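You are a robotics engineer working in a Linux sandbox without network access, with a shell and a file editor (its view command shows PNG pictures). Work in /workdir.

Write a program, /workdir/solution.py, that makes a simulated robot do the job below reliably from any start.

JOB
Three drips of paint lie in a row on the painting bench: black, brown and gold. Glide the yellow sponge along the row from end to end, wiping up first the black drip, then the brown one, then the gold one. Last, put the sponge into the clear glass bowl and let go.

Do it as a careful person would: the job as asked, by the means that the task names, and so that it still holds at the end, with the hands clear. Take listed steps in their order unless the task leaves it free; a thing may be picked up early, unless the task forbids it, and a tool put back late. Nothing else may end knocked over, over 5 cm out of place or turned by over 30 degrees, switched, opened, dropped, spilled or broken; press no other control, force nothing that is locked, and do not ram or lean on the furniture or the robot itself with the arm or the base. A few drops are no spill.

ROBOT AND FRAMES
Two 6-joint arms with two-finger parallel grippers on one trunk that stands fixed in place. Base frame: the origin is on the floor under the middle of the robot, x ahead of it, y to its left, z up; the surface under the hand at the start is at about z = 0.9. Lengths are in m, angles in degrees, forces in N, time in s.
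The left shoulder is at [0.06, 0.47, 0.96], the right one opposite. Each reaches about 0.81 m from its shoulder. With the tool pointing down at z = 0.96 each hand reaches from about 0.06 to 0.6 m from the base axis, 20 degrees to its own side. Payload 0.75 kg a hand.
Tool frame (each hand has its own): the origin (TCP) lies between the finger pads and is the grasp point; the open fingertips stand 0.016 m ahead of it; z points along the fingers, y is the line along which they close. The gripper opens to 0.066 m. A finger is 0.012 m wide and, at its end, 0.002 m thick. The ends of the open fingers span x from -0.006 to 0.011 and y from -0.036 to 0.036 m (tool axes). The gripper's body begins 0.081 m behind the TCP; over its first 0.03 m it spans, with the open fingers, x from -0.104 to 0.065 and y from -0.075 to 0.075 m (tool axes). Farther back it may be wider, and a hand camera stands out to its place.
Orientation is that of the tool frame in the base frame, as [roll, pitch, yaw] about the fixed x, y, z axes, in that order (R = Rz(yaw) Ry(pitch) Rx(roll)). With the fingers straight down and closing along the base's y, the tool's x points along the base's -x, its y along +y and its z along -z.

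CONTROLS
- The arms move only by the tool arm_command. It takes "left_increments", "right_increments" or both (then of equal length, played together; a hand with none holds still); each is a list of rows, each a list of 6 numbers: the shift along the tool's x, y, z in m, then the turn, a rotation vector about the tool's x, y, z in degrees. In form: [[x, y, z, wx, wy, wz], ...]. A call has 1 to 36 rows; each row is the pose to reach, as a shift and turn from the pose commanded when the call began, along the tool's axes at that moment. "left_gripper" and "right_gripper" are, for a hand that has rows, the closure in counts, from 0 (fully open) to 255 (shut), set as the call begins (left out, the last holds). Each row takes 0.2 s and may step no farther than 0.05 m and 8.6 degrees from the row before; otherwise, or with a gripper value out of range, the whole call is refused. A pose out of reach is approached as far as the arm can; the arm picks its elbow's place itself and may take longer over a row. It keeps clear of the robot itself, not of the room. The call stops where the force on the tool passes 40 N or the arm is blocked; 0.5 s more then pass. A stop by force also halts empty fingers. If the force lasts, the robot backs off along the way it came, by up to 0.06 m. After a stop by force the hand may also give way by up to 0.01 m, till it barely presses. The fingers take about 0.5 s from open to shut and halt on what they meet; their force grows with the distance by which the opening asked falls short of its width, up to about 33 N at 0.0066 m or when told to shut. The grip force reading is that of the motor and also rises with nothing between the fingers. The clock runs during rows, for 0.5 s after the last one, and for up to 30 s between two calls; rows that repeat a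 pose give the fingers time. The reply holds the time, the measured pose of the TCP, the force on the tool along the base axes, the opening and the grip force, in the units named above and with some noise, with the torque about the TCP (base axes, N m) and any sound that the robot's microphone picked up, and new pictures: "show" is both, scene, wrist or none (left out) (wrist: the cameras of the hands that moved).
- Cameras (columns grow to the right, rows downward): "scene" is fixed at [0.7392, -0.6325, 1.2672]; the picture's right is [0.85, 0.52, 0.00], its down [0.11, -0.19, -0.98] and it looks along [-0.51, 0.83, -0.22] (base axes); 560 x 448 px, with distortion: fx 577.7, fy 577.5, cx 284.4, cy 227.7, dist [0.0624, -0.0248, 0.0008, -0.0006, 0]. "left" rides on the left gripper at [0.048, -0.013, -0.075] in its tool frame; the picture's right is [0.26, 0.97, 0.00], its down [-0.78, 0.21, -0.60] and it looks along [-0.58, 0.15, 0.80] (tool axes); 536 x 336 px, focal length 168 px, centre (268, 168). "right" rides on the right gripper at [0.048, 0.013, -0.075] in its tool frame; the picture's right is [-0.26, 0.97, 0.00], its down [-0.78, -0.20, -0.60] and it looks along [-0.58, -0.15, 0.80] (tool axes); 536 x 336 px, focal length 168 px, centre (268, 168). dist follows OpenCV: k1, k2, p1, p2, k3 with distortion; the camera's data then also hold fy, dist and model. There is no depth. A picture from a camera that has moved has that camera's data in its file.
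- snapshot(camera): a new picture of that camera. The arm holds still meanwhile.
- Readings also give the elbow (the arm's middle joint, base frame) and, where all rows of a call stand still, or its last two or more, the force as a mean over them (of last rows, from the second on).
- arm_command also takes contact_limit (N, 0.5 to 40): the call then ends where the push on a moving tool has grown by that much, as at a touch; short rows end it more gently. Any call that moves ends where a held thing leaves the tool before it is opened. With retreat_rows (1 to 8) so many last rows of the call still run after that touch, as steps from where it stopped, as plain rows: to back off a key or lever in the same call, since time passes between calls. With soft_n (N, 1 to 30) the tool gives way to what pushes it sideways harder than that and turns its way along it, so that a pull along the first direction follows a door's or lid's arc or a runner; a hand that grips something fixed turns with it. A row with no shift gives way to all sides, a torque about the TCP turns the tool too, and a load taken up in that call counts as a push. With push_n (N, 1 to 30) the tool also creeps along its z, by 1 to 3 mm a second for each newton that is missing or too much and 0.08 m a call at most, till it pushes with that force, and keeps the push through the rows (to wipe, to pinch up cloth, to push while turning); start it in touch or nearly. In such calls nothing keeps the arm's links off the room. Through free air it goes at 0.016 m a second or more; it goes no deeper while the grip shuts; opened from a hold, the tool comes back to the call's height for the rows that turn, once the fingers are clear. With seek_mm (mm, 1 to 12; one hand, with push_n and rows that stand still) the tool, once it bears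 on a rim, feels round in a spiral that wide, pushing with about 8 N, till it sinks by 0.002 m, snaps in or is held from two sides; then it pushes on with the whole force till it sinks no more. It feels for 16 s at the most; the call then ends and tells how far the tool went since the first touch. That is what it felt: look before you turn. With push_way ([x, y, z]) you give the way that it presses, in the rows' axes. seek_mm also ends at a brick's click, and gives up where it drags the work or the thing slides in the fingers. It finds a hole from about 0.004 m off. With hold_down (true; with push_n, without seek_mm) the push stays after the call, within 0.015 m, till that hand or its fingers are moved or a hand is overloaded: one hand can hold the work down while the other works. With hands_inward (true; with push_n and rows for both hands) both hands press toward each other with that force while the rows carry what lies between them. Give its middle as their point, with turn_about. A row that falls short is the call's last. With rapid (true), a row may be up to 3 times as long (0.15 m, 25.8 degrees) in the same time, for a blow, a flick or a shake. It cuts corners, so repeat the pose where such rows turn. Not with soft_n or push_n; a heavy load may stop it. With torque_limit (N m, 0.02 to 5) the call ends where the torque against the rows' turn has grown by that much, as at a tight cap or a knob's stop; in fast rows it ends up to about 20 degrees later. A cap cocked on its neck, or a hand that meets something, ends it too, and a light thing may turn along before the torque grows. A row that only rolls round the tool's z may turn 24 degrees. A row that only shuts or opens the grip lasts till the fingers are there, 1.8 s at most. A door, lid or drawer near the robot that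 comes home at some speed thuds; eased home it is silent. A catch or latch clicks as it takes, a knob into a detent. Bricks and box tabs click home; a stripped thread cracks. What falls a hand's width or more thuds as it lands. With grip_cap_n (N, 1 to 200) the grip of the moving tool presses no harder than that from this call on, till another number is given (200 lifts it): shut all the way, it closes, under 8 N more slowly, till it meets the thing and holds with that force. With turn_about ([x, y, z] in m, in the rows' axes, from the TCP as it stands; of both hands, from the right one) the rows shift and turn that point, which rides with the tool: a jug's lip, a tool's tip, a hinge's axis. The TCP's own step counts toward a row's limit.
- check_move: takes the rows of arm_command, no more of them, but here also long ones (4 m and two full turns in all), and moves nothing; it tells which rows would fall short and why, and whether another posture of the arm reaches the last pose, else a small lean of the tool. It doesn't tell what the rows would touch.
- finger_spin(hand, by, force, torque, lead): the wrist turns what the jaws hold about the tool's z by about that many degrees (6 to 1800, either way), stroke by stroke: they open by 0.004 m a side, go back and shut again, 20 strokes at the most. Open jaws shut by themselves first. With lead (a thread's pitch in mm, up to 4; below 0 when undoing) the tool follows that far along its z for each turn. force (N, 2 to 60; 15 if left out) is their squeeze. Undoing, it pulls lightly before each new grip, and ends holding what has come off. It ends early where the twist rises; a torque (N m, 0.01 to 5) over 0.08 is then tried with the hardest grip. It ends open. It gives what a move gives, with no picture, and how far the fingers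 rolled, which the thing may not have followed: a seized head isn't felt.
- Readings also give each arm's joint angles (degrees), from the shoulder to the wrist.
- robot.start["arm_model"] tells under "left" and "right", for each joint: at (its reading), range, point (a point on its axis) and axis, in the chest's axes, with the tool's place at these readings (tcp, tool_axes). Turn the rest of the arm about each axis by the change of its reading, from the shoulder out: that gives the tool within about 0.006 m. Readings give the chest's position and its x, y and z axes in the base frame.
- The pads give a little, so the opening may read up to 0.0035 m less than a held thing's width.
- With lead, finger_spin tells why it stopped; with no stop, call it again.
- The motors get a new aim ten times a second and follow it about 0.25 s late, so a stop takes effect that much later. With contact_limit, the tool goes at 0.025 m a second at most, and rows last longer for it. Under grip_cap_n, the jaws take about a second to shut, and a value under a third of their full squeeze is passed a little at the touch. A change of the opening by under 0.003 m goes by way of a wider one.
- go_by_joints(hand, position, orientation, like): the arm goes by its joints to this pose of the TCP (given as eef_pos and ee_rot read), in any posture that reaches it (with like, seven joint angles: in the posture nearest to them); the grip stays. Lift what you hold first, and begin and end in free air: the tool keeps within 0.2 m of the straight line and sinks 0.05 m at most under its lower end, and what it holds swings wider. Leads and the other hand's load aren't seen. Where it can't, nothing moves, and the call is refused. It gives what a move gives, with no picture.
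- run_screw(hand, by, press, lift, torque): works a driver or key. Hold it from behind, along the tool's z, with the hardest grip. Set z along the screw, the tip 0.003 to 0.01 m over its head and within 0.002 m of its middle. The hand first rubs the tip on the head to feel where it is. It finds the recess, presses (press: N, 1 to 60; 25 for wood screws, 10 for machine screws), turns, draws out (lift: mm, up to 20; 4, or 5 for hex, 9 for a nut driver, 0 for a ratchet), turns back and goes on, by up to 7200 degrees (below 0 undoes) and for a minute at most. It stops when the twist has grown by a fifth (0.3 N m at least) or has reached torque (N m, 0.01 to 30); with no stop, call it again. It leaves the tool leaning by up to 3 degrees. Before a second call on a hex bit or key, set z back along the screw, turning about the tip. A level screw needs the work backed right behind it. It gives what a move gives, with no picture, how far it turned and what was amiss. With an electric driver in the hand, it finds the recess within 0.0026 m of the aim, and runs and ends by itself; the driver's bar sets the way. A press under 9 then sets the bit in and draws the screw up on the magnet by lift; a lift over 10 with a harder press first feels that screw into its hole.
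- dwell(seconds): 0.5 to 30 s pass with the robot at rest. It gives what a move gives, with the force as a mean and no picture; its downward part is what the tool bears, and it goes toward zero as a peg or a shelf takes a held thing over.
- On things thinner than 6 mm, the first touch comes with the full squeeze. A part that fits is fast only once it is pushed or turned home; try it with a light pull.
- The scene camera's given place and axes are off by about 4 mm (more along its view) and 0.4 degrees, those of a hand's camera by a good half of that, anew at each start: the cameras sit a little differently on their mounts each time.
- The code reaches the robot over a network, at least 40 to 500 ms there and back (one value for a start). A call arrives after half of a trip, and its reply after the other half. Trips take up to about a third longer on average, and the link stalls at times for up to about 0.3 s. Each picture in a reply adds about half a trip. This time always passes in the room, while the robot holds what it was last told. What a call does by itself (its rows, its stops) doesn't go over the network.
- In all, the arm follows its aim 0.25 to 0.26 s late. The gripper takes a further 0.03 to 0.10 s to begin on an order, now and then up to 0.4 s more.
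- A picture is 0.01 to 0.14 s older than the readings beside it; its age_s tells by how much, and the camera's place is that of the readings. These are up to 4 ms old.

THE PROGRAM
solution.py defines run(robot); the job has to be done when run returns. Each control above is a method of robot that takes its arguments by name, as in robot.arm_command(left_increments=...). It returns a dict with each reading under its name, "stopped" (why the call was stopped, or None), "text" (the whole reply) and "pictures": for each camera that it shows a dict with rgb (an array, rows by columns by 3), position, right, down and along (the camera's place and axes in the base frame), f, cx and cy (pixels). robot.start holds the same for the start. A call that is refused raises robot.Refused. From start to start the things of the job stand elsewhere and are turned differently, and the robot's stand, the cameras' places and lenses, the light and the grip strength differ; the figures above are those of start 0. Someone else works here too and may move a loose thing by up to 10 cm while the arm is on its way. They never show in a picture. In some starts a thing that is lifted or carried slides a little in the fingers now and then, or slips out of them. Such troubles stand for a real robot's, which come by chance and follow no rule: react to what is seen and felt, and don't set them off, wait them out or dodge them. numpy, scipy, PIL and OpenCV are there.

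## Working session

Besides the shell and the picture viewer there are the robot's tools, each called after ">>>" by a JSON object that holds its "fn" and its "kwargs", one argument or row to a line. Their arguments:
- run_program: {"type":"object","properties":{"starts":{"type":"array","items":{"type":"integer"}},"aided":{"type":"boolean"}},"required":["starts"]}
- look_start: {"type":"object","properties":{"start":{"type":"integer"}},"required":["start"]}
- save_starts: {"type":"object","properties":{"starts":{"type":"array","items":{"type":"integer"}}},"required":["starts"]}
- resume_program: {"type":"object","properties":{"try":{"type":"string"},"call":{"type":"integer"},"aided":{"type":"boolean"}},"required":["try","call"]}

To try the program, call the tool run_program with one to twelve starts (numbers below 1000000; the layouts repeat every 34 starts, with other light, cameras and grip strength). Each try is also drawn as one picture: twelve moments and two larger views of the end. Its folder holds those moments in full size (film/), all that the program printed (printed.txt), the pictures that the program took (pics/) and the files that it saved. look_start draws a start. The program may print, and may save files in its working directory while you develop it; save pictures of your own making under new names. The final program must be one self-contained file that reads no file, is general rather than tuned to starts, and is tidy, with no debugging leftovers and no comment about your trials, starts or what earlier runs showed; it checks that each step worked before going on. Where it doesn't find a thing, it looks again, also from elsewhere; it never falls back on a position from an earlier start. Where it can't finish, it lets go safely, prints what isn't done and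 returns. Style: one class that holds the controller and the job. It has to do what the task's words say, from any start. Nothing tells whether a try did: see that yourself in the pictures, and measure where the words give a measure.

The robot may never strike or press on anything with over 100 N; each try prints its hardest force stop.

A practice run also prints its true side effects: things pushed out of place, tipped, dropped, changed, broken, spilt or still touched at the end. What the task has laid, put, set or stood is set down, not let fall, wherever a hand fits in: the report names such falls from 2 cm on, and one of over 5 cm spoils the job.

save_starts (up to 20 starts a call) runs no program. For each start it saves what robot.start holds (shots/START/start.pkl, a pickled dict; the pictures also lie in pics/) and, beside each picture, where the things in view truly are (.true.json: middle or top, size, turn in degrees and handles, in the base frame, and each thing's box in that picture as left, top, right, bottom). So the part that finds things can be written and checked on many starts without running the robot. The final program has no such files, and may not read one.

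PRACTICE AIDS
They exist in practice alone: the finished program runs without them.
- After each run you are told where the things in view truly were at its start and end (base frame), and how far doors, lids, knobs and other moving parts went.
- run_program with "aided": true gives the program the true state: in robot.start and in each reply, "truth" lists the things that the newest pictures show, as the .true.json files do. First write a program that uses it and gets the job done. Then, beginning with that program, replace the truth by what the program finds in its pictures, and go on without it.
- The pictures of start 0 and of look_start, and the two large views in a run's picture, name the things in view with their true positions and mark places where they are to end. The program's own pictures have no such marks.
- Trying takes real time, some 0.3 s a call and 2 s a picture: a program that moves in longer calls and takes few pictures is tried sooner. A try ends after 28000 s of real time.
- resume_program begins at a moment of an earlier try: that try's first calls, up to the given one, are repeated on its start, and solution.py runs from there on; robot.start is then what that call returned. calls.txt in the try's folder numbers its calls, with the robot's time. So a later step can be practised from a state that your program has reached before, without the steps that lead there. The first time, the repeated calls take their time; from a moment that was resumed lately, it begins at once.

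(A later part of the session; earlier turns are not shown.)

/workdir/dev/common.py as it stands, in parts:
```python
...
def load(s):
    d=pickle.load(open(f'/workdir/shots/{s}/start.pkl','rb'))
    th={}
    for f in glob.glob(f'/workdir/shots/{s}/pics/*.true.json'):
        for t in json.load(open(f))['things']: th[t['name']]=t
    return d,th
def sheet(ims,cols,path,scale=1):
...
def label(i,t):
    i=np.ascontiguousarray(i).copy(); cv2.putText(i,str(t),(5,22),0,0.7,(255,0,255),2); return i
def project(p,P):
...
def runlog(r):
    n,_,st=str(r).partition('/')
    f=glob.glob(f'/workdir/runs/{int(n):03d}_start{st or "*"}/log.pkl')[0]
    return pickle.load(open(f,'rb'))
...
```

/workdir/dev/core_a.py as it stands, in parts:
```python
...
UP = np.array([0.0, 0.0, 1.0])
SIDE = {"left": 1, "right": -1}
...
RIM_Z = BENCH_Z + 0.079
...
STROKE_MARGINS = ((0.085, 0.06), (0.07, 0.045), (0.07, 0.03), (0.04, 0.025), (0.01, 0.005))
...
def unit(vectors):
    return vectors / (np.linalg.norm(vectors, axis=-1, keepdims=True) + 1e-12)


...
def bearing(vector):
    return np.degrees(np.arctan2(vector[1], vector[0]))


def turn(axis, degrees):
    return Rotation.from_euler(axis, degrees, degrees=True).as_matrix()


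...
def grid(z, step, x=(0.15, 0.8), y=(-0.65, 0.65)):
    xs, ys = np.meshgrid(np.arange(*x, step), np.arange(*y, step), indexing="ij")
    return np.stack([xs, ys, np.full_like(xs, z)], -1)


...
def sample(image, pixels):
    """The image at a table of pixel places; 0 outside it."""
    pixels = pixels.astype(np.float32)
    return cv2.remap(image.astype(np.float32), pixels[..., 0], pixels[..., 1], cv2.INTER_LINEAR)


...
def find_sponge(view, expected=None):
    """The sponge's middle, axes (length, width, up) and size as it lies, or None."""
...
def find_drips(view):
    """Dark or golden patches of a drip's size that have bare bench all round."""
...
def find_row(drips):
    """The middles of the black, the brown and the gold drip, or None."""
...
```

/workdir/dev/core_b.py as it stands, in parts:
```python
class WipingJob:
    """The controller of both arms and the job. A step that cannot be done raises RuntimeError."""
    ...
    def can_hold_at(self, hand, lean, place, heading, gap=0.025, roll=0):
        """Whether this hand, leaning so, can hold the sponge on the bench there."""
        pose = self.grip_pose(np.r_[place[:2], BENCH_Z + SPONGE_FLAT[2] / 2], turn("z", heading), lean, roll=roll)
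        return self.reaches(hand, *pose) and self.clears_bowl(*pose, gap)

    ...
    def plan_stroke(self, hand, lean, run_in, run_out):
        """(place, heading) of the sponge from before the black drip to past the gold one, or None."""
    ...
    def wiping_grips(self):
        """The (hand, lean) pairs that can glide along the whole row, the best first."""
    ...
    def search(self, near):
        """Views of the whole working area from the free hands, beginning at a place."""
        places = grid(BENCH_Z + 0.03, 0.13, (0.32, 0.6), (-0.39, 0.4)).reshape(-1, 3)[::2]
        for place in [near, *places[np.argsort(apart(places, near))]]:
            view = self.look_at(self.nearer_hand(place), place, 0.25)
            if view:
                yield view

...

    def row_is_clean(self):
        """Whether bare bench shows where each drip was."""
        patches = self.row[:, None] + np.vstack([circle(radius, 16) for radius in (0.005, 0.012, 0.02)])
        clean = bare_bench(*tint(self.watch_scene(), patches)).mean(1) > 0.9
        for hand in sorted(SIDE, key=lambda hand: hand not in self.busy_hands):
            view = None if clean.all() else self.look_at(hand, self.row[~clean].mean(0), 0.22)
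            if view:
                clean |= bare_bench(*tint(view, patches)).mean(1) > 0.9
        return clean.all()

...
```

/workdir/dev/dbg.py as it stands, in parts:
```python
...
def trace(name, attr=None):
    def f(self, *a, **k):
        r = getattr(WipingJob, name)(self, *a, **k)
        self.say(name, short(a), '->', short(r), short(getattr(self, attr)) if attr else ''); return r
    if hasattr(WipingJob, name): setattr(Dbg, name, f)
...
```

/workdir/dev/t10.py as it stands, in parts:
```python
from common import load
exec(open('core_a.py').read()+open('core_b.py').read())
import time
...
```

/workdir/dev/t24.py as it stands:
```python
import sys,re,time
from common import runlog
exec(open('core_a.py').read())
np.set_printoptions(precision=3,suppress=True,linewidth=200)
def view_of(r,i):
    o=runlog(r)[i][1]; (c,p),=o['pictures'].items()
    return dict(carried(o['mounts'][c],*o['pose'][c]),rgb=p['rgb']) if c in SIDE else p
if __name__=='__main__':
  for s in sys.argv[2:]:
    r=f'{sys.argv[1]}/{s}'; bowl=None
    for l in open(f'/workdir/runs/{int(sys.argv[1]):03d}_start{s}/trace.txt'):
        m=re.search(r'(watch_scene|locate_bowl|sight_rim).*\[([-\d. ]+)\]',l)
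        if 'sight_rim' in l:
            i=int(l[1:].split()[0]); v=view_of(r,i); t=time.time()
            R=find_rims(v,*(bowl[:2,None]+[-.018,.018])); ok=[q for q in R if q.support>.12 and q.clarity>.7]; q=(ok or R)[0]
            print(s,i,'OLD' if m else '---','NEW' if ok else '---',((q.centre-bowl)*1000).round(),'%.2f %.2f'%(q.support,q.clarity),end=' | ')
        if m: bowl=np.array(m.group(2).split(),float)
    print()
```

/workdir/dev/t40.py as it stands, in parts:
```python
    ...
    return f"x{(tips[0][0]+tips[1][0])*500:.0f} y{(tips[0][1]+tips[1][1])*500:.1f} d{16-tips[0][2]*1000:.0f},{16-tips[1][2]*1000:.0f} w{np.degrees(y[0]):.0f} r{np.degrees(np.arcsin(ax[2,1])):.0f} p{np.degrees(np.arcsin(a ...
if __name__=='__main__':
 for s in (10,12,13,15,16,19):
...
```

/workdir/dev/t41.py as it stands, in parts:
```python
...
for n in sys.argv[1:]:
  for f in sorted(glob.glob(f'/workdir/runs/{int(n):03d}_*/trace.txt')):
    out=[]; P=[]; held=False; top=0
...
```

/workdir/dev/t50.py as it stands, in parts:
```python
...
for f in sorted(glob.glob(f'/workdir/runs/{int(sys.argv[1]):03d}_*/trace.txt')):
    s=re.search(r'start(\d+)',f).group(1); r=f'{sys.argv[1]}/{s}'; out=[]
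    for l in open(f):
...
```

View /workdir/out/a.png

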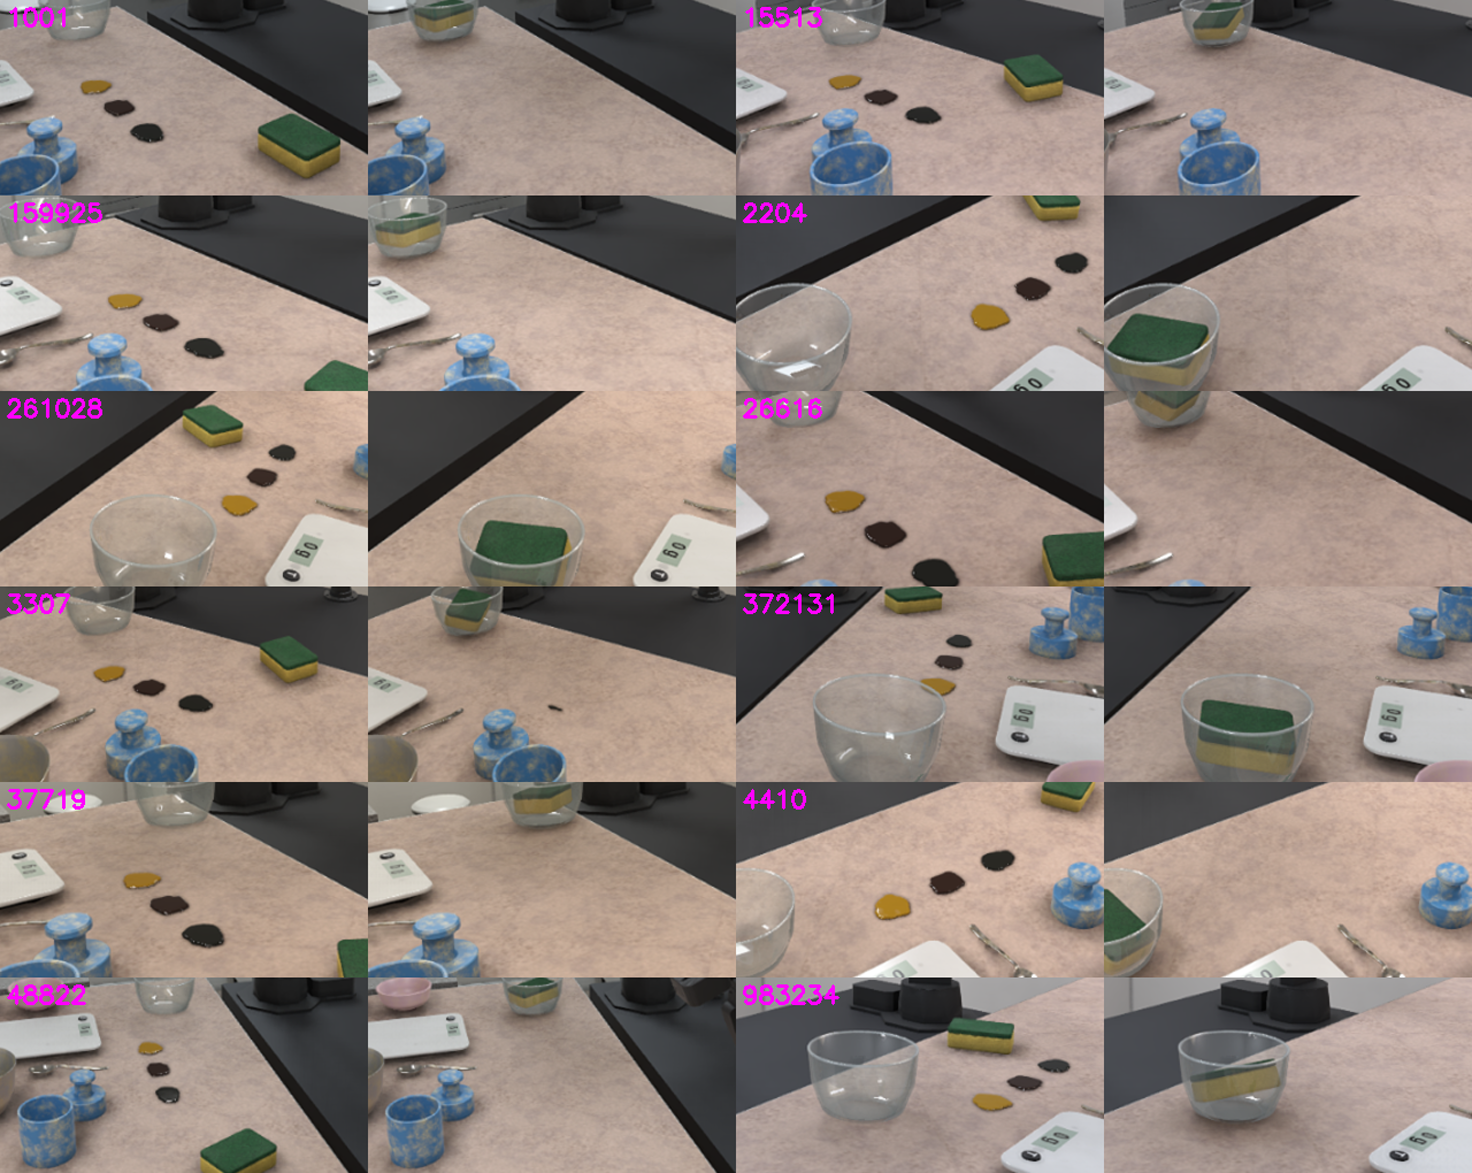

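```bash
cd /workdir/dev; ./tr 43 3307 0 0;  ./tr 43 3307 15 36; ./tr 43 15513 0 0 | head -1; cat > t52.py <<'E'
# residue near the row in the row_is_clean scene view
from t24 import *
import glob
from common import sheet,label
ims=[]
for n in sys.argv[1:]:
  for f in sorted(glob.glob(f'/workdir/runs/{int(n):03d}_*/trace.txt')):
    s=re.search(r'start(\d+)',f).group(1); r=f'{n}/{s}'; T=open(f).read()
    row=np.array(re.findall(r'-?\d+\.\d*',re.search(r'locate_row.*None(.*)',T).group(1)),float).reshape(3,3)
    if 'row_is_clean' not in T: continue
    i=int(re.findall(r'\[(\d+) [\d.]+\] watch_scene',T[:T.index('row_is_clean')])[-1]); v=view_of(r,i)
    G=row[1]+grid(0,0.0015,(-.045,.045),(-.14,.14))@turn('z',bearing(row[0]-row[2])-90).T
    ims.append(label(np.vstack([sample(w['rgb'],project(w,G)).astype(np.uint8) for w in (runlog(r)[0][1]['pictures']['scene'],v)]),''))
    cv2.putText(ims[-1],r,(2,10),0,.35,(0,0,255),1)
    runlog.cache_clear()
sheet(ims,8,'/workdir/out/a.png',1)
E
python3 t52.py 28 30 31 39 42 43
```

```text
0 locate_row () -> None [[0.444 0.035 0.9 ] [0.444 -0.059 0.9 ] [0.442 -0.151 0.9 ]]
0 survey () -> None [0.318 -0.297 0.979]
0 wiping_grips () -> ((right,45),(right,50),(right,35),(right,40)..) 
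15 SS 0.013 
15 astride (right) -> True 
16 . r 1 [0.2797,0.1045,0.9249] [176.2,42.6,-126.7] F [-1.0,-7.3,3.6] 0.066 0.1 
17 . r 1 [0.2782,0.1037,0.9209] [175.2,42.3,-128.1] F [1.5,5.5,6.4] 0.066 0.1 
18 . r 1 [0.2758,0.1042,0.9195] [175.0,42.0,-128.0] F [-0.6,2.9,6.2] 0.0528 4.2 
19 pick (right,45,60.782,1) -> True 
20 watch_scene () -> view [0.318 -0.298 0.979]
21 . r 2 [0.2757,0.1048,0.943] [176.0,40.7,-127.0] F [-1.0,-1.2,-10.5] 0.0501 5.0 
21 miss [-0. 1. -11.]
22 . r 5 [0.4431,0.096,0.9615] [174.4,43.1,-104.4] F [-21.0,-24.2,-4.5] 0.0501 4.1 
23 . r 1 [0.4438,0.0963,0.9468] [174.8,42.4,-103.4] F [4.9,4.7,6.0] 0.0501 4.6 
24 . r 1 [0.4427,0.0943,0.9339] [174.8,41.8,-103.6] F [14.2,14.7,3.3] 0.0501 4.3 
25 . r 1 [0.443,0.096,0.9284] [175.2,42.6,-103.5] F [11.5,9.5,6.6] 0.0502 4.9 
26 . r 6 P [0.4424,0.0963,0.9252] [175.3,42.7,-103.3] F [-11.8,-15.7,2.7] 0.0503 4.9 
27 . r 6 P [0.4435,0.0975,0.9243] [175.7,43.3,-103.0] F [2.0,-0.3,9.0] 0.0503 5.4 
27 touch_down ([0.445 0.105 0.9 ],80.183) -> True 
28 . r 3 P [0.435,0.0648,0.924] [174.4,42.3,-98.5] F [15.0,21.6,6.3] 0.0501 5.4 
29 . r 20 P [0.446,-0.184,0.9276] [176.3,43.1,-63.1] F [17.1,15.5,8.3] 0.0503 5.7 
30 . r 1 P [0.4461,-0.1965,0.9278] [176.7,43.2,-61.2] F [14.2,14.1,8.8] 0.0505 6.6 
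31 . r 1 P [0.4456,-0.2044,0.9285] [175.0,42.3,-63.0] F [17.0,14.6,10.8] 0.0505 5.7 
31 glide () -> True 
31 plan_handover (((right,0),(right,10),(right,20))) -> ([0.325 -0.1 0.9 ],-214.630) 
32 . r 4 [0.4562,-0.2142,1.0305] [170.3,40.1,-67.9] F [-2.6,0.4,-8.7] 0.0502 4.6 
32 miss [11. -10. -24.]
33 . r 1 [0.4457,-0.2038,1.0555] [175.4,42.2,-62.5] F [25.1,7.0,5.3] 0.0502 5.3 
34 . r 5 [0.331,-0.1073,1.0601] [175.6,41.5,-38.1] F [-18.5,-13.3,-8.4] 0.0502 4.9 
35 . r 5 [0.3327,-0.1054,0.9431] [175.6,41.5,-37.7] F [3.5,2.2,4.9] 0.0502 5.4 
36 . r 1 [0.3313,-0.1061,0.9347] [174.7,42.0,-37.9] F [4.2,3.9,7.2] 0.0502 5.3 
0 locate_row () -> None [[0.444 0.031 0.9 ] [0.444 -0.064 0.9 ] [0.442 -0.158 0.9 ]]
```

View /workdir/out/a.png

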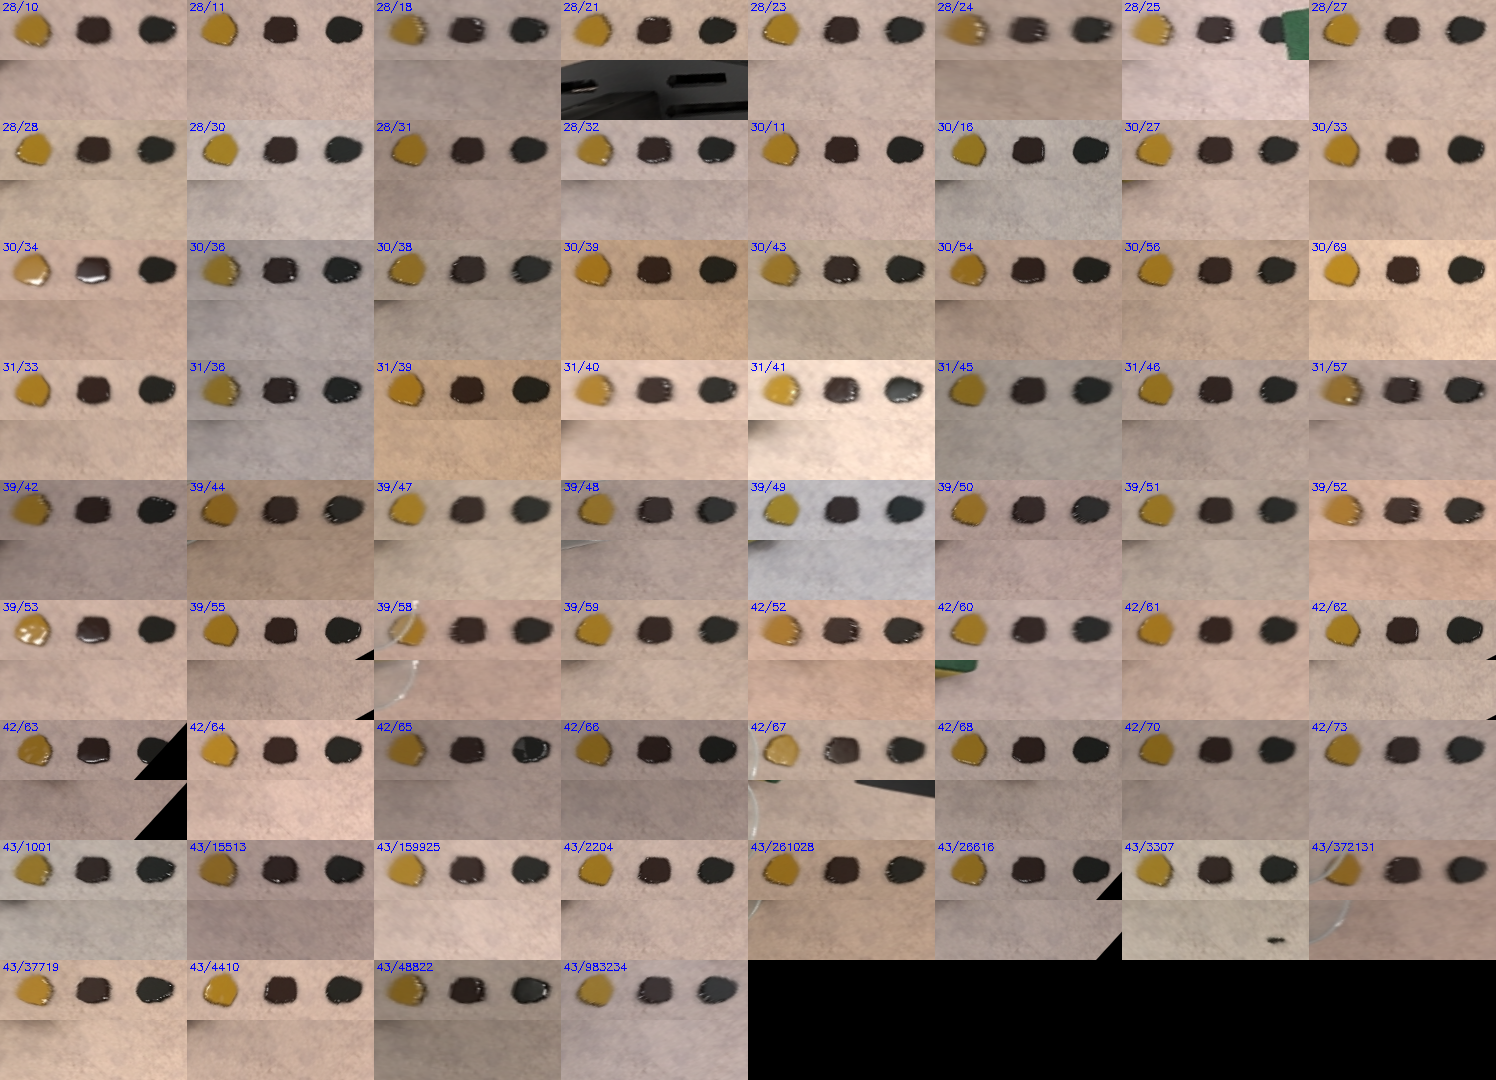

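```bash
cd /workdir/dev; cat > t53.py <<'E'
# lateral error budget of strokes (mm, + = away from robot)
from t24 import *
import glob
for n in sys.argv[1:]:
  for f in sorted(glob.glob(f'/workdir/runs/{int(n):03d}_*/trace.txt')):
    s=re.search(r'start(\d+)',f).group(1); r=f'{n}/{s}'; T=open(f).read(); L=runlog(r)
    row=np.array(re.findall(r'-?\d+\.\d*',re.search(r'locate_row.*None(.*)',T).group(1)),float).reshape(3,3)
    w=unit(row[2]-row[0]); a=np.cross(UP,w)
    tr=lambda i:np.array([x['centre'] for x in L[i][1]['truth'] if x['name']=='sponge'][0])
    sp=find_sponge(L[0][1]['pictures']['scene']); es=(sp.centre-tr(0))@a if sp else np.nan
    g=int(re.search(r'\[(\d+) [\d.]+\] glide',T).group(1)); pre=T[:T.index('] glide')]
    m=re.findall(r'\[(\d+) [\d.]+\] pick \((\w+),(\d+)',pre)[-1]; p,h=int(m[0]),m[1]
    k=int(re.findall(r'\[(\d+) [\d.]+\] sight_sponge',pre)[-2]); P,A=L[k][1]['pose'][h]
    sh=find_sponge(view_of(r,k),Record(centre=tr(k),axes=turn('z',bearing(A[:,1])-90))); eh=(tr(k)-sh.centre)@a
    out=[]
    for i in range(g-4,g):
        A=turn('xyz',L[i][1][h+'_ee_rot']); ang=np.radians(bearing(A[:,1])-90-bearing(w)); half=abs(np.sin(ang))*.0395+abs(np.cos(ang))*.0245+.008
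        try: out.append(f'{(tr(i)-row[0])@a*1000:.0f}/{half*1000:.0f}')
        except IndexError: out.append('-')
    print(r,h[0]+m[2],f'scene{es*1000:.0f} hand{eh*1000:.0f}',*out[:3]); runlog.cache_clear()
E
python3 t53.py 30 39 42 | paste - -
```

```text
30/11 l30 scene5 hand3 0/52 3/52 12/52	30/16 l45 scene3 hand-3 -1/52 1/52 5/52
30/27 l20 scene-1 hand-2 -0/52 -0/52 9/52	30/33 l45 scene-5 hand-1 -1/50 0/50 6/50
30/34 l45 scene2 hand-1 2/45 3/45 9/45	30/36 l35 scene5 hand3 -1/48 3/48 12/48
30/38 l45 scene9 hand-0 0/52 3/52 9/52	30/39 l40 scene-4 hand-1 -8/53 -6/53 5/53
30/43 r35 scene-3 hand-3 -7/45 -13/41 -5/51	30/54 l45 scene4 hand-4 3/50 5/50 4/50
30/56 l30 scene-3 hand7 -3/42 -0/42 9/42	30/69 l45 scene4 hand-8 -2/50 -1/50 -1/50
39/42 l30 scene0 hand3 1/51 2/51 10/51	39/44 l50 scene5 hand3 4/47 7/47 9/47
39/47 l35 scene-3 hand-10 3/51 5/51 8/51	39/48 l50 scene9 hand-7 1/46 3/46 4/46
39/49 r50 scene8 hand4 5/51 2/53 5/52	39/50 l45 scene9 hand-3 -3/52 1/52 5/52
39/51 l35 scene7 hand3 -0/52 -0/52 4/52	39/52 r50 scene1 hand1 6/54 6/54 6/54
39/53 l50 scene-2 hand4 -4/47 -1/47 3/47	39/55 l50 scene3 hand2 -5/45 -3/45 1/45
39/58 l50 scene1 hand-1 2/45 6/45 7/45	39/59 l20 scene1 hand0 0/52 3/52 8/52
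42/52 r50 scene1 hand1 6/54 6/54 6/54	42/60 r50 scene14 hand-5 -7/51 -11/52 -3/53
42/61 l30 scene-3 hand-2 -1/52 2/52 8/52	42/62 l35 scene2 hand-3 2/52 5/52 8/52
42/63 l45 scene4 hand5 4/50 7/50 11/50	42/64 l35 scene2 hand6 -3/51 1/51 5/51
42/65 l40 scene9 hand6 -3/46 2/47 7/46	42/66 l50 scene-2 hand-2 3/40 7/41 8/49
42/67 l45 scene2 hand-1 0/50 3/50 6/50	42/68 l50 scene7 hand-1 -0/39 3/39 5/39
42/70 l35 scene1 hand3 0/52 4/52 13/52	42/73 l40 scene-6 hand-0 -4/53 -2/53 8/53
```

```bash
cd /workdir/dev; cat t10.py; cat > t54.py <<'E'
import sys,time,pickle
from common import load
exec(open('core_a.py').read()+open('core_b.py').read())
from multiprocessing import Pool
def job(s):
    d,th=load(s); j=WipingJob(Record(start=d)); j.row=find_row(find_drips(j.first_view))
    j.bowl=np.r_[[t for n,t in th.items() if 'glass' in n][0]['centre'][:2],RIM_Z]; return j
def half(h,w):
    ang=np.radians(h-bearing(w)); return abs(np.sin(ang))*.0395+abs(np.cos(ang))*.0245+.008
def one(s):
    j=job(s)
    if j.row is None: j=job(s+34)
    g=j.wiping_grips(); w=unit(j.row[2]-j.row[0])
    st,m=next((q,m) for m in STROKE_MARGINS[1:] if (q:=j.plan_stroke(*g[0],*m)))
    H=np.array([h for _,h in st]); out=f'{s} y{j.row[1][1]:.2f} x{j.row[1][0]:.2f} {g[0][0][0]}{g[0][1]} m{STROKE_MARGINS.index(m)} {H[0]:.0f}>{H[-1]:.0f} w{half(H[1:-1],w).min()*1000:.0f} |'
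    if half(H[1:-1],w).min()>.047: return out
    for hand,lean in g:
        best=[]
        for m in STROKE_MARGINS[1:3]:
            start,end=j.row[0]-m[0]*w,j.row[2]+m[1]*w; b0,b1=bearing(start-j.shoulders[hand]),bearing(end-j.shoulders[hand])
            C=[np.linspace(b0+a,b1+b,9) for a in range(-60,61,10) for b in range(-60,91,10)]
            C.sort(key=lambda H:-half(H[1:-1],w).min())
            H=next((H for H in C if all(j.can_hold_at(hand,lean,*q) for q in list(zip(np.linspace(start,end,9),H))[::-SIDE[hand]])),None)
            best.append('-' if H is None else f'{half(H[1:-1],w).min()*1000:.0f}')
        out+=f' {hand[0]}{lean}:'+'/'.join(best)
    return out
if __name__=='__main__':
  with Pool(2) as p: print('\n'.join(p.map(one,range(34))))
E
time python3 t54.py
```

```text
from common import load
exec(open('core_a.py').read()+open('core_b.py').read())
import time
np.set_printoptions(precision=2,suppress=True,linewidth=150)
for s in range(34):
    for k in (0,34):
        d,th=load(s+k); j=WipingJob(Record(start=d)); j.row=find_row(find_drips(j.first_view))
        if j.row is not None: break
    else: continue
    j.bowl=np.r_[th['glass test bowl']['centre'][:2],RIM_Z]; sp=find_sponge(j.first_view); t=time.time()
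    g=j.wiping_grips(); t1=time.time()-t; yaw=bearing(sp.axes[:,0]); dr=j.plan_grip(g,sp.centre,yaw); out=[s,j.row[1,:2],g[0]]
    def put(hand,lean,place,heading):
        p,R=j.grip_pose(np.r_[place[:2],.916],turn('z',heading),lean); j.readings=dict(d); j.readings[hand+'_eef_pos']=p; j.readings[hand+'_ee_rot']=Rotation.from_matrix(R).as_euler('xyz',degrees=True); j.hold=Record(hand=hand,lean=lean)
    if not dr:
        a=j.plan_grip([(h,l) for l in LEANS for h in SIDE],sp.centre,yaw); put(a[0],a[1],sp.centre,a[2]); pl,hd=j.plan_handover(g); dr=j.plan_grip(g,pl,hd); out+=['RELAY',a[1],pl[:2],int(hd)]
    for m in STROKE_MARGINS:
        st=j.plan_stroke(dr[0],dr[1],*m)
        if st: break
    put(dr[0],dr[1],*st[-1]); t=time.time(); pl,hd=j.plan_handover(j.bowl_grips()); b=j.plan_grip(j.bowl_grips(),pl,hd)
    print(*out,dr[:2],int(dr[2]),m[1],int(st[0][1]),int(st[-1][1]),'|',pl[:2],int(hd),b[1],int(wrap(b[2])),'%.1f %.1f'%(t1,time.time()-t))multiprocessing.pool.RemoteTraceback: 
"""
Traceback (most recent call last):
  File "/workdir/dev/t54.py", line 13, in one
    g=j.wiping_grips(); w=unit(j.row[2]-j.row[0])
  File "<string>", line 655, in wiping_grips
  File "<string>", line 637, in plan_stroke
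TypeError: 'NoneType' object is not subscriptable
"""

The above exception was the direct cause of the following exception:

Traceback (most recent call last):
  File "/workdir/dev/t54.py", line 28, in <module>
    with Pool(2) as p: print('\n'.join(p.map(one,range(34))))
                                       ~~~~~^^^^^^^^^^^^^^^
TypeError: 'NoneType' object is not subscriptable

real	0m14.404s
user	0m25.161s
sys	0m0.834s
```

```bash
cd /workdir/dev; wc -l core_a.py core_b.py dbg.py; cat core_a.py
```

```text
  402 core_a.py
  682 core_b.py
   60 dbg.py
 1144 total
"""Wipe a row of three paint drips with the sponge, then put the sponge into the glass bowl.

The scene camera gives the layout. The sponge is about as wide as the jaws open and the arms
are soft, so gripping and placing are steered by the hand cameras, relative to the fingers.
Where one arm cannot do the next step, the sponge is handed over by way of the bench.
"""
from itertools import permutations, product
from types import SimpleNamespace as Record

import cv2
import numpy as np
from scipy import ndimage
from scipy.optimize import least_squares
from scipy.spatial.transform import Rotation

UP = np.array([0.0, 0.0, 1.0])
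SIDE = {"left": 1, "right": -1}

# The things of the job (m).
BENCH_Z = 0.9
SPONGE_FLAT = (0.095, 0.065, 0.032)
SPONGE_ON_EDGE = (0.095, 0.032, 0.065)
SCOURER = 0.006                     # thickness of the sponge's green layer
RIM_RADIUS = 0.0635
RIM_Z = BENCH_Z + 0.079
SEAT_DEPTH = 0.041                  # of the sponge's middle under the rim, when it rests in the bowl

# The robot (m). Tool-frame figures are the left hand's; the right one is its mirror image.
UPPER_ARM, FOREARM, HAND = 0.306, 0.300, 0.200
WRIST_REACH, WRIST_BEND = 0.595, 121
JAWS_OPEN = 0.066
ROW_SHIFT, ROW_TURN = 0.048, 8.3    # the most that one row may hold
FRICTION_LAG = np.array([0.05, 0.75, 0, 0.45, 0.1, 0.3, 0.25])      # degrees by which a moving joint trails
FINGERTIP = np.array([0.005, 0.034, 0.018])
FINGER_EDGES = np.array([
    [[0.0172, -0.034, -0.0087], [0.0079, -0.034, 0.0181], [-0.0035, -0.034, 0.0185], [-0.0057, -0.034, 0.0041]],
    [[-0.0081, 0.034, -0.0079], [-0.0026, 0.034, 0.0178], [0.0080, 0.034, 0.0173], [0.0153, 0.034, -0.0070]]])
GRIP_DEPTH = 0.019                  # of the fingertips under the sponge's top
PINCH_N, PINCH_LIMIT = 7, 0.5       # the grip, and the share of its width that the sponge keeps at least
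LEANS = (0, 10, 20, 30, 35, 40, 45, 50)
PRESS_N = 2                         # the joints' friction adds some newtons to this
EASE_OFF = 0.015                    # how far the hand is above the sponge's rest when it opens
# The open fingers' way round the sponge: the lower tip's depth, the roll and the shift across.
APPROACH = ((-0.035, 22, -0.006), (-0.02, 22, -0.006))
ROLL_IN = ((-0.005, 21, -0.006), (0.007, 20, -0.004), (0.008, 17, 0.002), (0.0095, 12, 0.005), (0.011, 6, 0.008),
           (0.013, 0, 0.010))
# The stroke's length before the black drip and past the gold one. The first pair is reach to spare.
STROKE_MARGINS = ((0.085, 0.06), (0.07, 0.045), (0.07, 0.03), (0.04, 0.025), (0.01, 0.005))


# ---------------------------------------------------------------- geometry

def unit(vectors):
    return vectors / (np.linalg.norm(vectors, axis=-1, keepdims=True) + 1e-12)


def apart(a, b):
    """Distance along the bench."""
    return np.linalg.norm((a - b)[..., :2], axis=-1)


def wrap(degrees):
    return (degrees + 180) % 360 - 180


def bearing(vector):
    return np.degrees(np.arctan2(vector[1], vector[0]))


def turn(axis, degrees):
    return Rotation.from_euler(axis, degrees, degrees=True).as_matrix()


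def tool_axes(heading, lean):
    """Fingers down, then leant by `lean` degrees so that they point toward `heading`."""
    return turn("z", heading) @ turn("y", 180 - lean)


def jacobian(model, angles):
    """The TCP's shift and turn per degree of each joint, in the chest's axes."""
    points, axes = np.vstack([model["point"], model["tcp"]]), np.array(model["axis"])
    for k, angle in enumerate(angles - model["at"]):
        swing = Rotation.from_rotvec(angle * axes[k], degrees=True)
        points[k:], axes[k:] = points[k] + swing.apply(points[k:] - points[k]), swing.apply(axes[k:])
    return np.radians(np.hstack([np.cross(axes, points[-1] - points[:-1]), axes]).T)


def grid(z, step, x=(0.15, 0.8), y=(-0.65, 0.65)):
    xs, ys = np.meshgrid(np.arange(*x, step), np.arange(*y, step), indexing="ij")
    return np.stack([xs, ys, np.full_like(xs, z)], -1)


def circle(radius, count):
    angles = np.linspace(0, 2 * np.pi, count, endpoint=False)
    return radius * np.stack([np.cos(angles), np.sin(angles), np.zeros(count)], 1)


def sponge_shape(size, depth):
    """Points whose convex hull is the upper `depth` of the rounded sponge, about its middle."""
    corner, bevel = 0.008, 0.0017
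    around = circle(1, 20) @ turn("z", 9)
    middles = np.sign(around) * (np.array(size) / 2 - corner)
    levels = ((0, bevel), (0.3 * bevel, 0.3 * bevel), (bevel, 0), (depth, 0))
    return np.vstack([middles + (corner - inset) * around + (size[2] / 2 - down) * UP
                      for down, inset in levels])


def hand_shape():
    """Points on the outside of the hand (fingers, rail, camera, motor), in the tool frame."""
    slices = ((0.018, -0.01, 0.011, 0.036), (-0.02, -0.015, 0.018, 0.055), (-0.05, -0.025, 0.025, 0.068),
              (-0.075, -0.04, 0.035, 0.075), (-0.11, -0.04, 0.035, 0.075), (-0.065, 0.03, 0.065, 0.03),
              (-0.11, -0.104, 0.065, 0.03), (-0.16, -0.04, 0.04, 0.04), (-0.21, -0.04, 0.04, 0.04))
    return np.array([(x, y, z) for z, low, high, half in slices
                     for x in np.linspace(low, high, 3) for y in np.linspace(-half, half, 5)])


# ---------------------------------------------------------------- cameras

def project(view, points):
    offset = points - view["position"]
    depth = np.maximum(offset @ view["along"], 1e-3)
    x, y = offset @ view["right"] / depth, offset @ view["down"] / depth
    if "dist" in view:
        k1, k2, p1, p2, k3 = view["dist"]
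        x, y = np.clip(x, -0.9, 0.9), np.clip(y, -0.9, 0.9)
        r2 = x * x + y * y
        gain = 1 + r2 * (k1 + r2 * (k2 + r2 * k3))
        x, y = (x * gain + 2 * p1 * x * y + p2 * (r2 + 2 * x * x),
                y * gain + p1 * (r2 + 2 * y * y) + 2 * p2 * x * y)
    return np.stack([view["f"] * x + view["cx"], view.get("fy", view["f"]) * y + view["cy"]], -1) - 0.5


def on_plane(view, pixels, z):
    """Where the rays through the pixels meet the level plane at height z."""
    lens = np.array([[view["f"], 0, view["cx"]], [0, view.get("fy", view["f"]), view["cy"]], [0, 0, 1]])
    xy = cv2.undistortPoints(pixels.reshape(-1, 1, 2) + 0.5, lens, np.array(view.get("dist", np.zeros(5))))[:, 0]
    rays = xy[:, :1] * view["right"] + xy[:, 1:] * view["down"] + view["along"]
    return view["position"] + rays * (z - view["position"][2]) / np.minimum(rays[:, 2:], -1e-3)


def sample(image, pixels):
    """The image at a table of pixel places; 0 outside it."""
    pixels = pixels.astype(np.float32)
    return cv2.remap(image.astype(np.float32), pixels[..., 0], pixels[..., 1], cv2.INTER_LINEAR)


def carried(mount, position, axes):
    """A hand camera's view in the base frame, for this pose of its tool."""
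    return dict(mount, position=position + axes @ mount["position"],
                **{name: axes @ mount[name] for name in ("right", "down", "along")})


def calibrate_mount(picture, brightness, side):
    """A hand camera in its tool frame, shifted till the open fingers lie where they show as dark."""
    mount = dict(position=np.array([0.0477, -0.0126 * side, -0.075]),
                 right=np.array([0.2561 * side, 0.9667, 0.0]),
                 down=np.array([-0.7758, 0.2055 * side, -0.5965]),
                 along=np.array([-0.5766, 0.1528 * side, 0.8026]),
                 f=picture["f"], cx=picture["cx"], cy=picture["cy"], on_hand=True)
    shares = np.linspace(0.2, 0.8, 8)[:, None]
    spans = [span for edge in FINGER_EDGES * [1, side, 1] for span in zip(edge, edge[1:])]
    points = np.vstack([a + shares * (b - a) for a, b in spans])
    normals = unit(np.repeat([project(mount, b) - project(mount, a) for a, b in spans], len(shares), 0))
    normals = normals[:, ::-1] * [side, -side]

    def misfit(shift, found, sharp):
        return np.r_[((project(mount, points - shift) - found) * normals).sum(1)[sharp], shift / 0.004]

    shift = np.zeros(3)
    for reach in (12, 5, 3):
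        steps = np.arange(-reach, reach + 0.01, 0.25)
        expected = project(mount, points - shift)
        profiles = sample(brightness, expected[:, None] + normals[:, None] * steps[:, None])
        rise = ndimage.gaussian_filter1d(profiles, 3, axis=1, order=1, mode="nearest")
        found = expected + normals * steps[rise.argmax(1)][:, None]
        shift = least_squares(misfit, shift, loss="cauchy", f_scale=reach / 6, x_scale=0.001,
                              args=(found, rise.max(1) > 2)).x
    return dict(mount, position=mount["position"] + shift)


# ---------------------------------------------------------------- finding things

def colour_masks(rgb):
    """Which pixels are green, which yellow, and which as dark as the robot."""
    r, g, b = cv2.split(cv2.GaussianBlur(rgb.astype(np.float32), (0, 0), 0.7))
    green = (g > 1.15 * r + 3) & (g > 1.08 * b + 2)
    yellow = (g > 1.45 * b + 4) & (r < 1.45 * g) & ~green
    return green, yellow, (r < 0.45 * np.percentile(r, 75)) & ~green & ~yellow


def tint(view, points):
    """How much lighter, redder and bluer than the bench a table of points looks (log ratios)."""
    plain = view["rgb"] * ~np.any(colour_masks(view["rgb"]), 0)[..., None]
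    bench = sample(plain, project(view, grid(BENCH_Z, 0.01, (0.28, 0.58), (-0.45, 0.45))))
    bench = bench[bench.min(-1) > 50]
    reference = np.median(bench, 0) if len(bench) else view["rgb"].mean((0, 1))
    r, g, b = np.moveaxis(np.log((sample(view["rgb"], project(view, points)) + 8) / (reference + 8)), -1, 0)
    return g, r - g, b - g


def bare_bench(light, red, blue):
    return (light > -0.4) & (light < 0.3) & (abs(red) < 0.055) & (abs(blue) < 0.1)


def stands_on_bench(view, place):
    around = np.r_[place[:2], BENCH_Z] + circle(0.09, 24)
    return bare_bench(*tint(view, around[None])).mean() > 0.15


def blobs(mask, least):
    """The connected parts of a mask, largest first."""
    _, labels, stats, _ = cv2.connectedComponentsWithStats(mask.astype(np.uint8))
    areas = stats[1:, cv2.CC_STAT_AREA]
    return [labels == 1 + k for k in np.argsort(-areas) if areas[k] >= least]


def outline(rgb, mask, hidden):
    """Sub-pixel points on a blob's edge, without those where something may hide it."""
    contour = max(cv2.findContours(mask.astype(np.uint8), cv2.RETR_EXTERNAL, cv2.CHAIN_APPROX_NONE)[0], key=len)
    points = ndimage.gaussian_filter1d(contour[:, 0].astype(float), 1.5, axis=0, mode="wrap")
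    normals = unit(np.roll(points, -1, 0) - np.roll(points, 1, 0))[:, ::-1] * [-1, 1]
    steps = np.arange(-2.0, 4.01, 0.5)
    places = points[:, None] + normals[:, None] * steps[:, None]
    profiles = sample(rgb, places)
    outer = profiles[:, -2:].mean(1, keepdims=True)
    change = profiles[:, :2].mean(1, keepdims=True) - outer
    inside = np.clip(((profiles - outer) * change).sum(2) / ((change ** 2).sum(2) + 1e-6), 0, 1)
    points = points + normals * (steps[0] - 0.25 + 0.5 * inside.sum(1))[:, None]
    return points[sample(~hidden, places[:, -2:]).min(1) > 0.9]


def hull_distance(corners, points):
    """How far the points lie outside the convex hull of the corners."""
    hull = corners[cv2.convexHull(corners.astype(np.float32), returnPoints=False)[:, 0]]
    normals = unit(np.roll(hull, -1, 0) - hull)[:, ::-1] * [1, -1]
    return (points @ normals.T - (hull * normals).sum(1)).max(1)


def fit_sponge(view, mask, hidden, size, depth, expected=None):
    """The pose in which the sponge's upper `depth` has this blob's outline, or None."""
    spots = on_plane(view, np.argwhere(mask)[::3, ::-1], BENCH_Z + size[2] - depth / 2)
    box_middle, _, box_yaw = cv2.minAreaRect(1000 * spots[:, :2].astype(np.float32))
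    middle = np.r_[np.divide(box_middle, 1000), BENCH_Z + size[2] / 2]
    edge = outline(view["rgb"], mask, hidden)
    guesses = [np.r_[expected.centre, 0, 0, bearing(expected.axes[:, 0])]] if expected else []
    if 0.015 < np.median(apart(spots, middle)) < 0.08 and 0.1 < middle[0] < 0.75 and abs(middle[1]) < 0.6:
        guesses += [np.r_[middle, 0, 0, box_yaw + more] for more in (0, 45, 90, 135)]
    if len(edge) < 30 or not guesses:
        return None
    edge = edge[::1 + len(edge) // 200]
    shape = sponge_shape(size, depth)
    height_slack, tilt_slack = (0.03, 0.2) if "on_hand" in view else (0.002, 0.005)

    def pose(values):
        return values[:3], Rotation.from_rotvec([*values[3:5], 0]).as_matrix() @ turn("z", values[5])

    def corners(values):
        centre, axes = pose(values)
        return project(view, centre + shape @ axes.T)

    def misfit(values, stiffness):
        level = np.r_[(values[2] - middle[2]) / height_slack, values[3:5] / tilt_slack]
        return np.r_[hull_distance(corners(values), edge), stiffness * level]

    def solve(values, stiffness, rounds):
        return least_squares(misfit, values, loss="soft_l1", f_scale=0.3 * stiffness ** 0.5, max_nfev=rounds,
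                             x_scale=[0.001, 0.001, 0.001, 0.02, 0.02, 1], args=(stiffness,))

    rough = min((solve(guess, 30, 15) for guess in guesses), key=lambda fit: fit.cost)
    fit = solve(rough.x, 1, 40)
    centre, axes = pose(fit.x)
    hull = cv2.convexHull(np.rint(corners(fit.x)).astype(np.int32))
    in_sight = (cv2.fillConvexPoly(np.zeros(mask.shape, np.uint8), hull, 1) > 0) & ~hidden
    top = centre + (grid(0.5, 0.1, (-0.45, 0.5), (-0.45, 0.5)) * size) @ axes.T
    error = np.abs(fit.fun).mean() / (0.4 + 0.004 * np.sqrt(mask.sum()))
    if (error > 1 or sample(~hidden, project(view, top)).mean() < 0.45 or mask[in_sight].sum() <= 0.8 * in_sight.sum()
            or axes[2, 2] < 0.7 or not -0.035 < centre[2] - middle[2] < 0.09):
        return None
    return Record(centre=centre, axes=axes, size=size, error=error)


def find_sponge(view, expected=None):
    """The sponge's middle, axes (length, width, up) and size as it lies, or None."""
    green, yellow, dark = colour_masks(view["rgb"])
    fits = [fit_sponge(view, blob, dark, SPONGE_FLAT, SCOURER, expected) for blob in blobs(green, 120)[:4]]
    if not any(fits):
        whole = ndimage.binary_closing(green | yellow, np.ones((3, 3)))
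        fits = [fit_sponge(view, blob, dark, size, size[2] - 0.001, expected)
                for blob in blobs(whole, 200)[:4] for size in (SPONGE_FLAT, SPONGE_ON_EDGE)]
        fits = [fit for fit in fits if fit and (expected and apart(fit.centre, expected.centre) < 0.03
                                                or stands_on_bench(view, fit.centre))]
    return min(filter(None, fits), key=lambda fit: fit.error, default=None)


def slide_along(view, centre, axes, size):
    """How far along its length a pinched sponge lies from this pose, judged by its two ends."""
    green, yellow, dark = colour_masks(view["rgb"])
    top = grid(size[2] / 2, 0.001, (-0.085, 0.085), (-0.3 * size[1], 0.3 * size[1]))
    pixels = project(view, centre + top @ axes.T)
    covered = top[sample(green | yellow, pixels).mean(1) > np.maximum(sample(~dark, pixels).mean(1), 0.3) / 2, 0, 0]
    if len(covered) < 50 or np.ptp(covered) > 1.3 * size[0]:
        return 0.0
    # The near end lies right under the camera, so it tells more than the far one.
    return np.average([covered[0] + size[0] / 2, covered[-1] - size[0] / 2], weights=[3, 1])


def rides_along(first, second):
    """Whether the sponge has kept its place in the picture between two views from a moving hand."""
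    masks = [blobs(np.any(colour_masks(view["rgb"])[:2], 0), 3000)[:1] for view in (first, second)]
    return all(map(len, masks)) and np.all(masks, 0).sum() > 0.9 * np.any(masks, 0).sum()


def find_drips(view):
    """Dark or golden patches of a drip's size that have bare bench all round."""
    step = 0.002
    places = grid(BENCH_Z, step)
    light, red, blue = tint(view, places)
    marked = ndimage.binary_opening(ndimage.binary_closing(~bare_bench(light, red, blue), iterations=2), iterations=2)
    drips = []
    for blob in blobs(marked, 0.0008 / step ** 2):
        narrow, wide = 4 * np.sqrt(np.linalg.eigvalsh(np.cov(places[blob][:, :2].T)))
        golden = np.percentile(blue[blob], 30) < -0.25
        if narrow > 0.03 and wide < 0.075 and (golden or np.percentile(light[blob], 30) < -0.5):
            drips.append(Record(centre=places[blob].mean(0), golden=golden, red=np.median(red[blob])))
    return drips


def find_row(drips):
    """The middles of the black, the brown and the gold drip, or None."""
    rows = []
    for black, brown, gold in permutations(drips, 3):
        crooked = apart(brown.centre, (black.centre + gold.centre) / 2)
        if (gold.golden and not black.golden and not brown.golden and brown.red > black.red - 0.05
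                and crooked < 0.025 and 0.1 < apart(black.centre, gold.centre) < 0.3):
            rows.append((crooked, np.array([black.centre, brown.centre, gold.centre])))
    return min(rows, key=lambda row: row[0])[1] if rows else None


def ridge_map(view):
    """Per pixel the curvature (xx, xy, yy) of the blue channel, and whether the view is free."""
    blue = np.log(view["rgb"][..., 2].astype(np.float32) + 20)
    curvature = [ndimage.gaussian_filter(blue, 1.2, order=order) for order in ((0, 2), (1, 1), (2, 0))]
    free = ~np.any(colour_masks(view["rgb"]), 0) if "on_hand" in view else np.ones(blue.shape, bool)
    return np.dstack(curvature + [ndimage.binary_erosion(free, iterations=4)]).astype(np.float32)


def ridge(samples, tangents):
    """From -1 to 1: how clearly a thin bright line runs along the tangents."""
    x, y = np.moveaxis(unit(tangents), -1, 0)
    xx, xy, yy, free = np.moveaxis(samples, -1, 0)
    across = xx * y * y - 2 * xy * x * y + yy * x * x
    return free * np.tanh(-120 * (across + 0.5 * abs(xx + yy - across)))


def find_rims(view, x=(0.2, 0.72), y=(-0.58, 0.32)):
    """Thin bright rings like the bowl's rim with their middle in this area, clearest first.

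    A ring's centre is reckoned from the rim's size, its place from the rim's height.
    """
    step, border, ridges = 0.002, 38, ridge_map(view)
    scales = np.linspace(0.88, 1.12, 9) if "on_hand" in view else (0.97, 1, 1.03)
    places = grid(RIM_Z, step, *(np.array([x, y]) + [-border * step, border * step]))
    pixels = project(view, places).astype(np.float32)
    samples, (along_x, along_y) = sample(ridges, pixels), np.gradient(pixels, axis=(0, 1))
    votes = np.zeros((len(scales), *places.shape[:2]), np.float32)
    for out in circle(1, 48)[:24, :2].astype(np.float32):
        lines = cv2.dilate(ridge(samples, along_y * out[0] - along_x * out[1]), np.ones((2, 2)))
        lines -= 0.4 * samples[..., 3]
        for layer, scale in zip(votes, scales):
            shift = np.rint(scale * RIM_RADIUS / step * out).astype(int)
            layer += np.roll(lines, shift, (0, 1)) + np.roll(lines, -shift, (0, 1))
    votes, places = votes[:, border:-border, border:-border], places[border:-border, border:-border]
    nudges = np.array(list(product(range(-2, 3), repeat=3)))
    rims = []
    for _ in range(8):
        layer, row, column = np.unravel_index(votes.argmax(), votes.shape)
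        votes[:, apart(places, places[row, column]) < min(0.015, np.ptp(x) / 8)] = -np.inf
        sight = (places[row, column] - view["position"]) / scales[layer]
        centre = view["position"] + sight
        for size in (1, 0.4):
            centres = centre + size * nudges @ np.array([[0.001, 0, 0], [0, 0.001, 0], 0.008 * sight])
            ring = project(view, centres[:, None] + circle(RIM_RADIUS, 96))
            on_ring = sample(ridges, ring)
            support = ridge(on_ring, np.roll(ring, 1, 1) - np.roll(ring, -1, 1)).mean(1)
            best = support.argmax()
            centre, seen = centres[best], on_ring[best, :, 3].mean()
        rims.append(Record(centre=centre, place=on_plane(view, project(view, centre), RIM_Z)[0],
                           support=support[best], clarity=support[best] / max(seen, 0.01)))
    return sorted(rims, key=lambda rim: -rim.support)


def find_bowls(view):
    """The middles of what may be the bowl's rim, clearest first: rings under which the bench shows, greyed."""
    bowls = []
    for rim in find_rims(view):
        if rim.support < 0.5 or rim.clarity < (0.75 if "on_hand" in view else 0.6):
            continue
        foot = grid(BENCH_Z + 0.015, 0.008, (-0.028, 0.03), (-0.028, 0.03)) + rim.place * [1, 1, 0]
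        light, red, blue = (np.median(part) for part in tint(view, foot))
        if -0.45 < light < 0.05 and -0.115 < red < -0.012 and -0.03 < blue < 0.04 and stands_on_bench(view, rim.place):
            bowls.append(rim.place)
    return bowls
```

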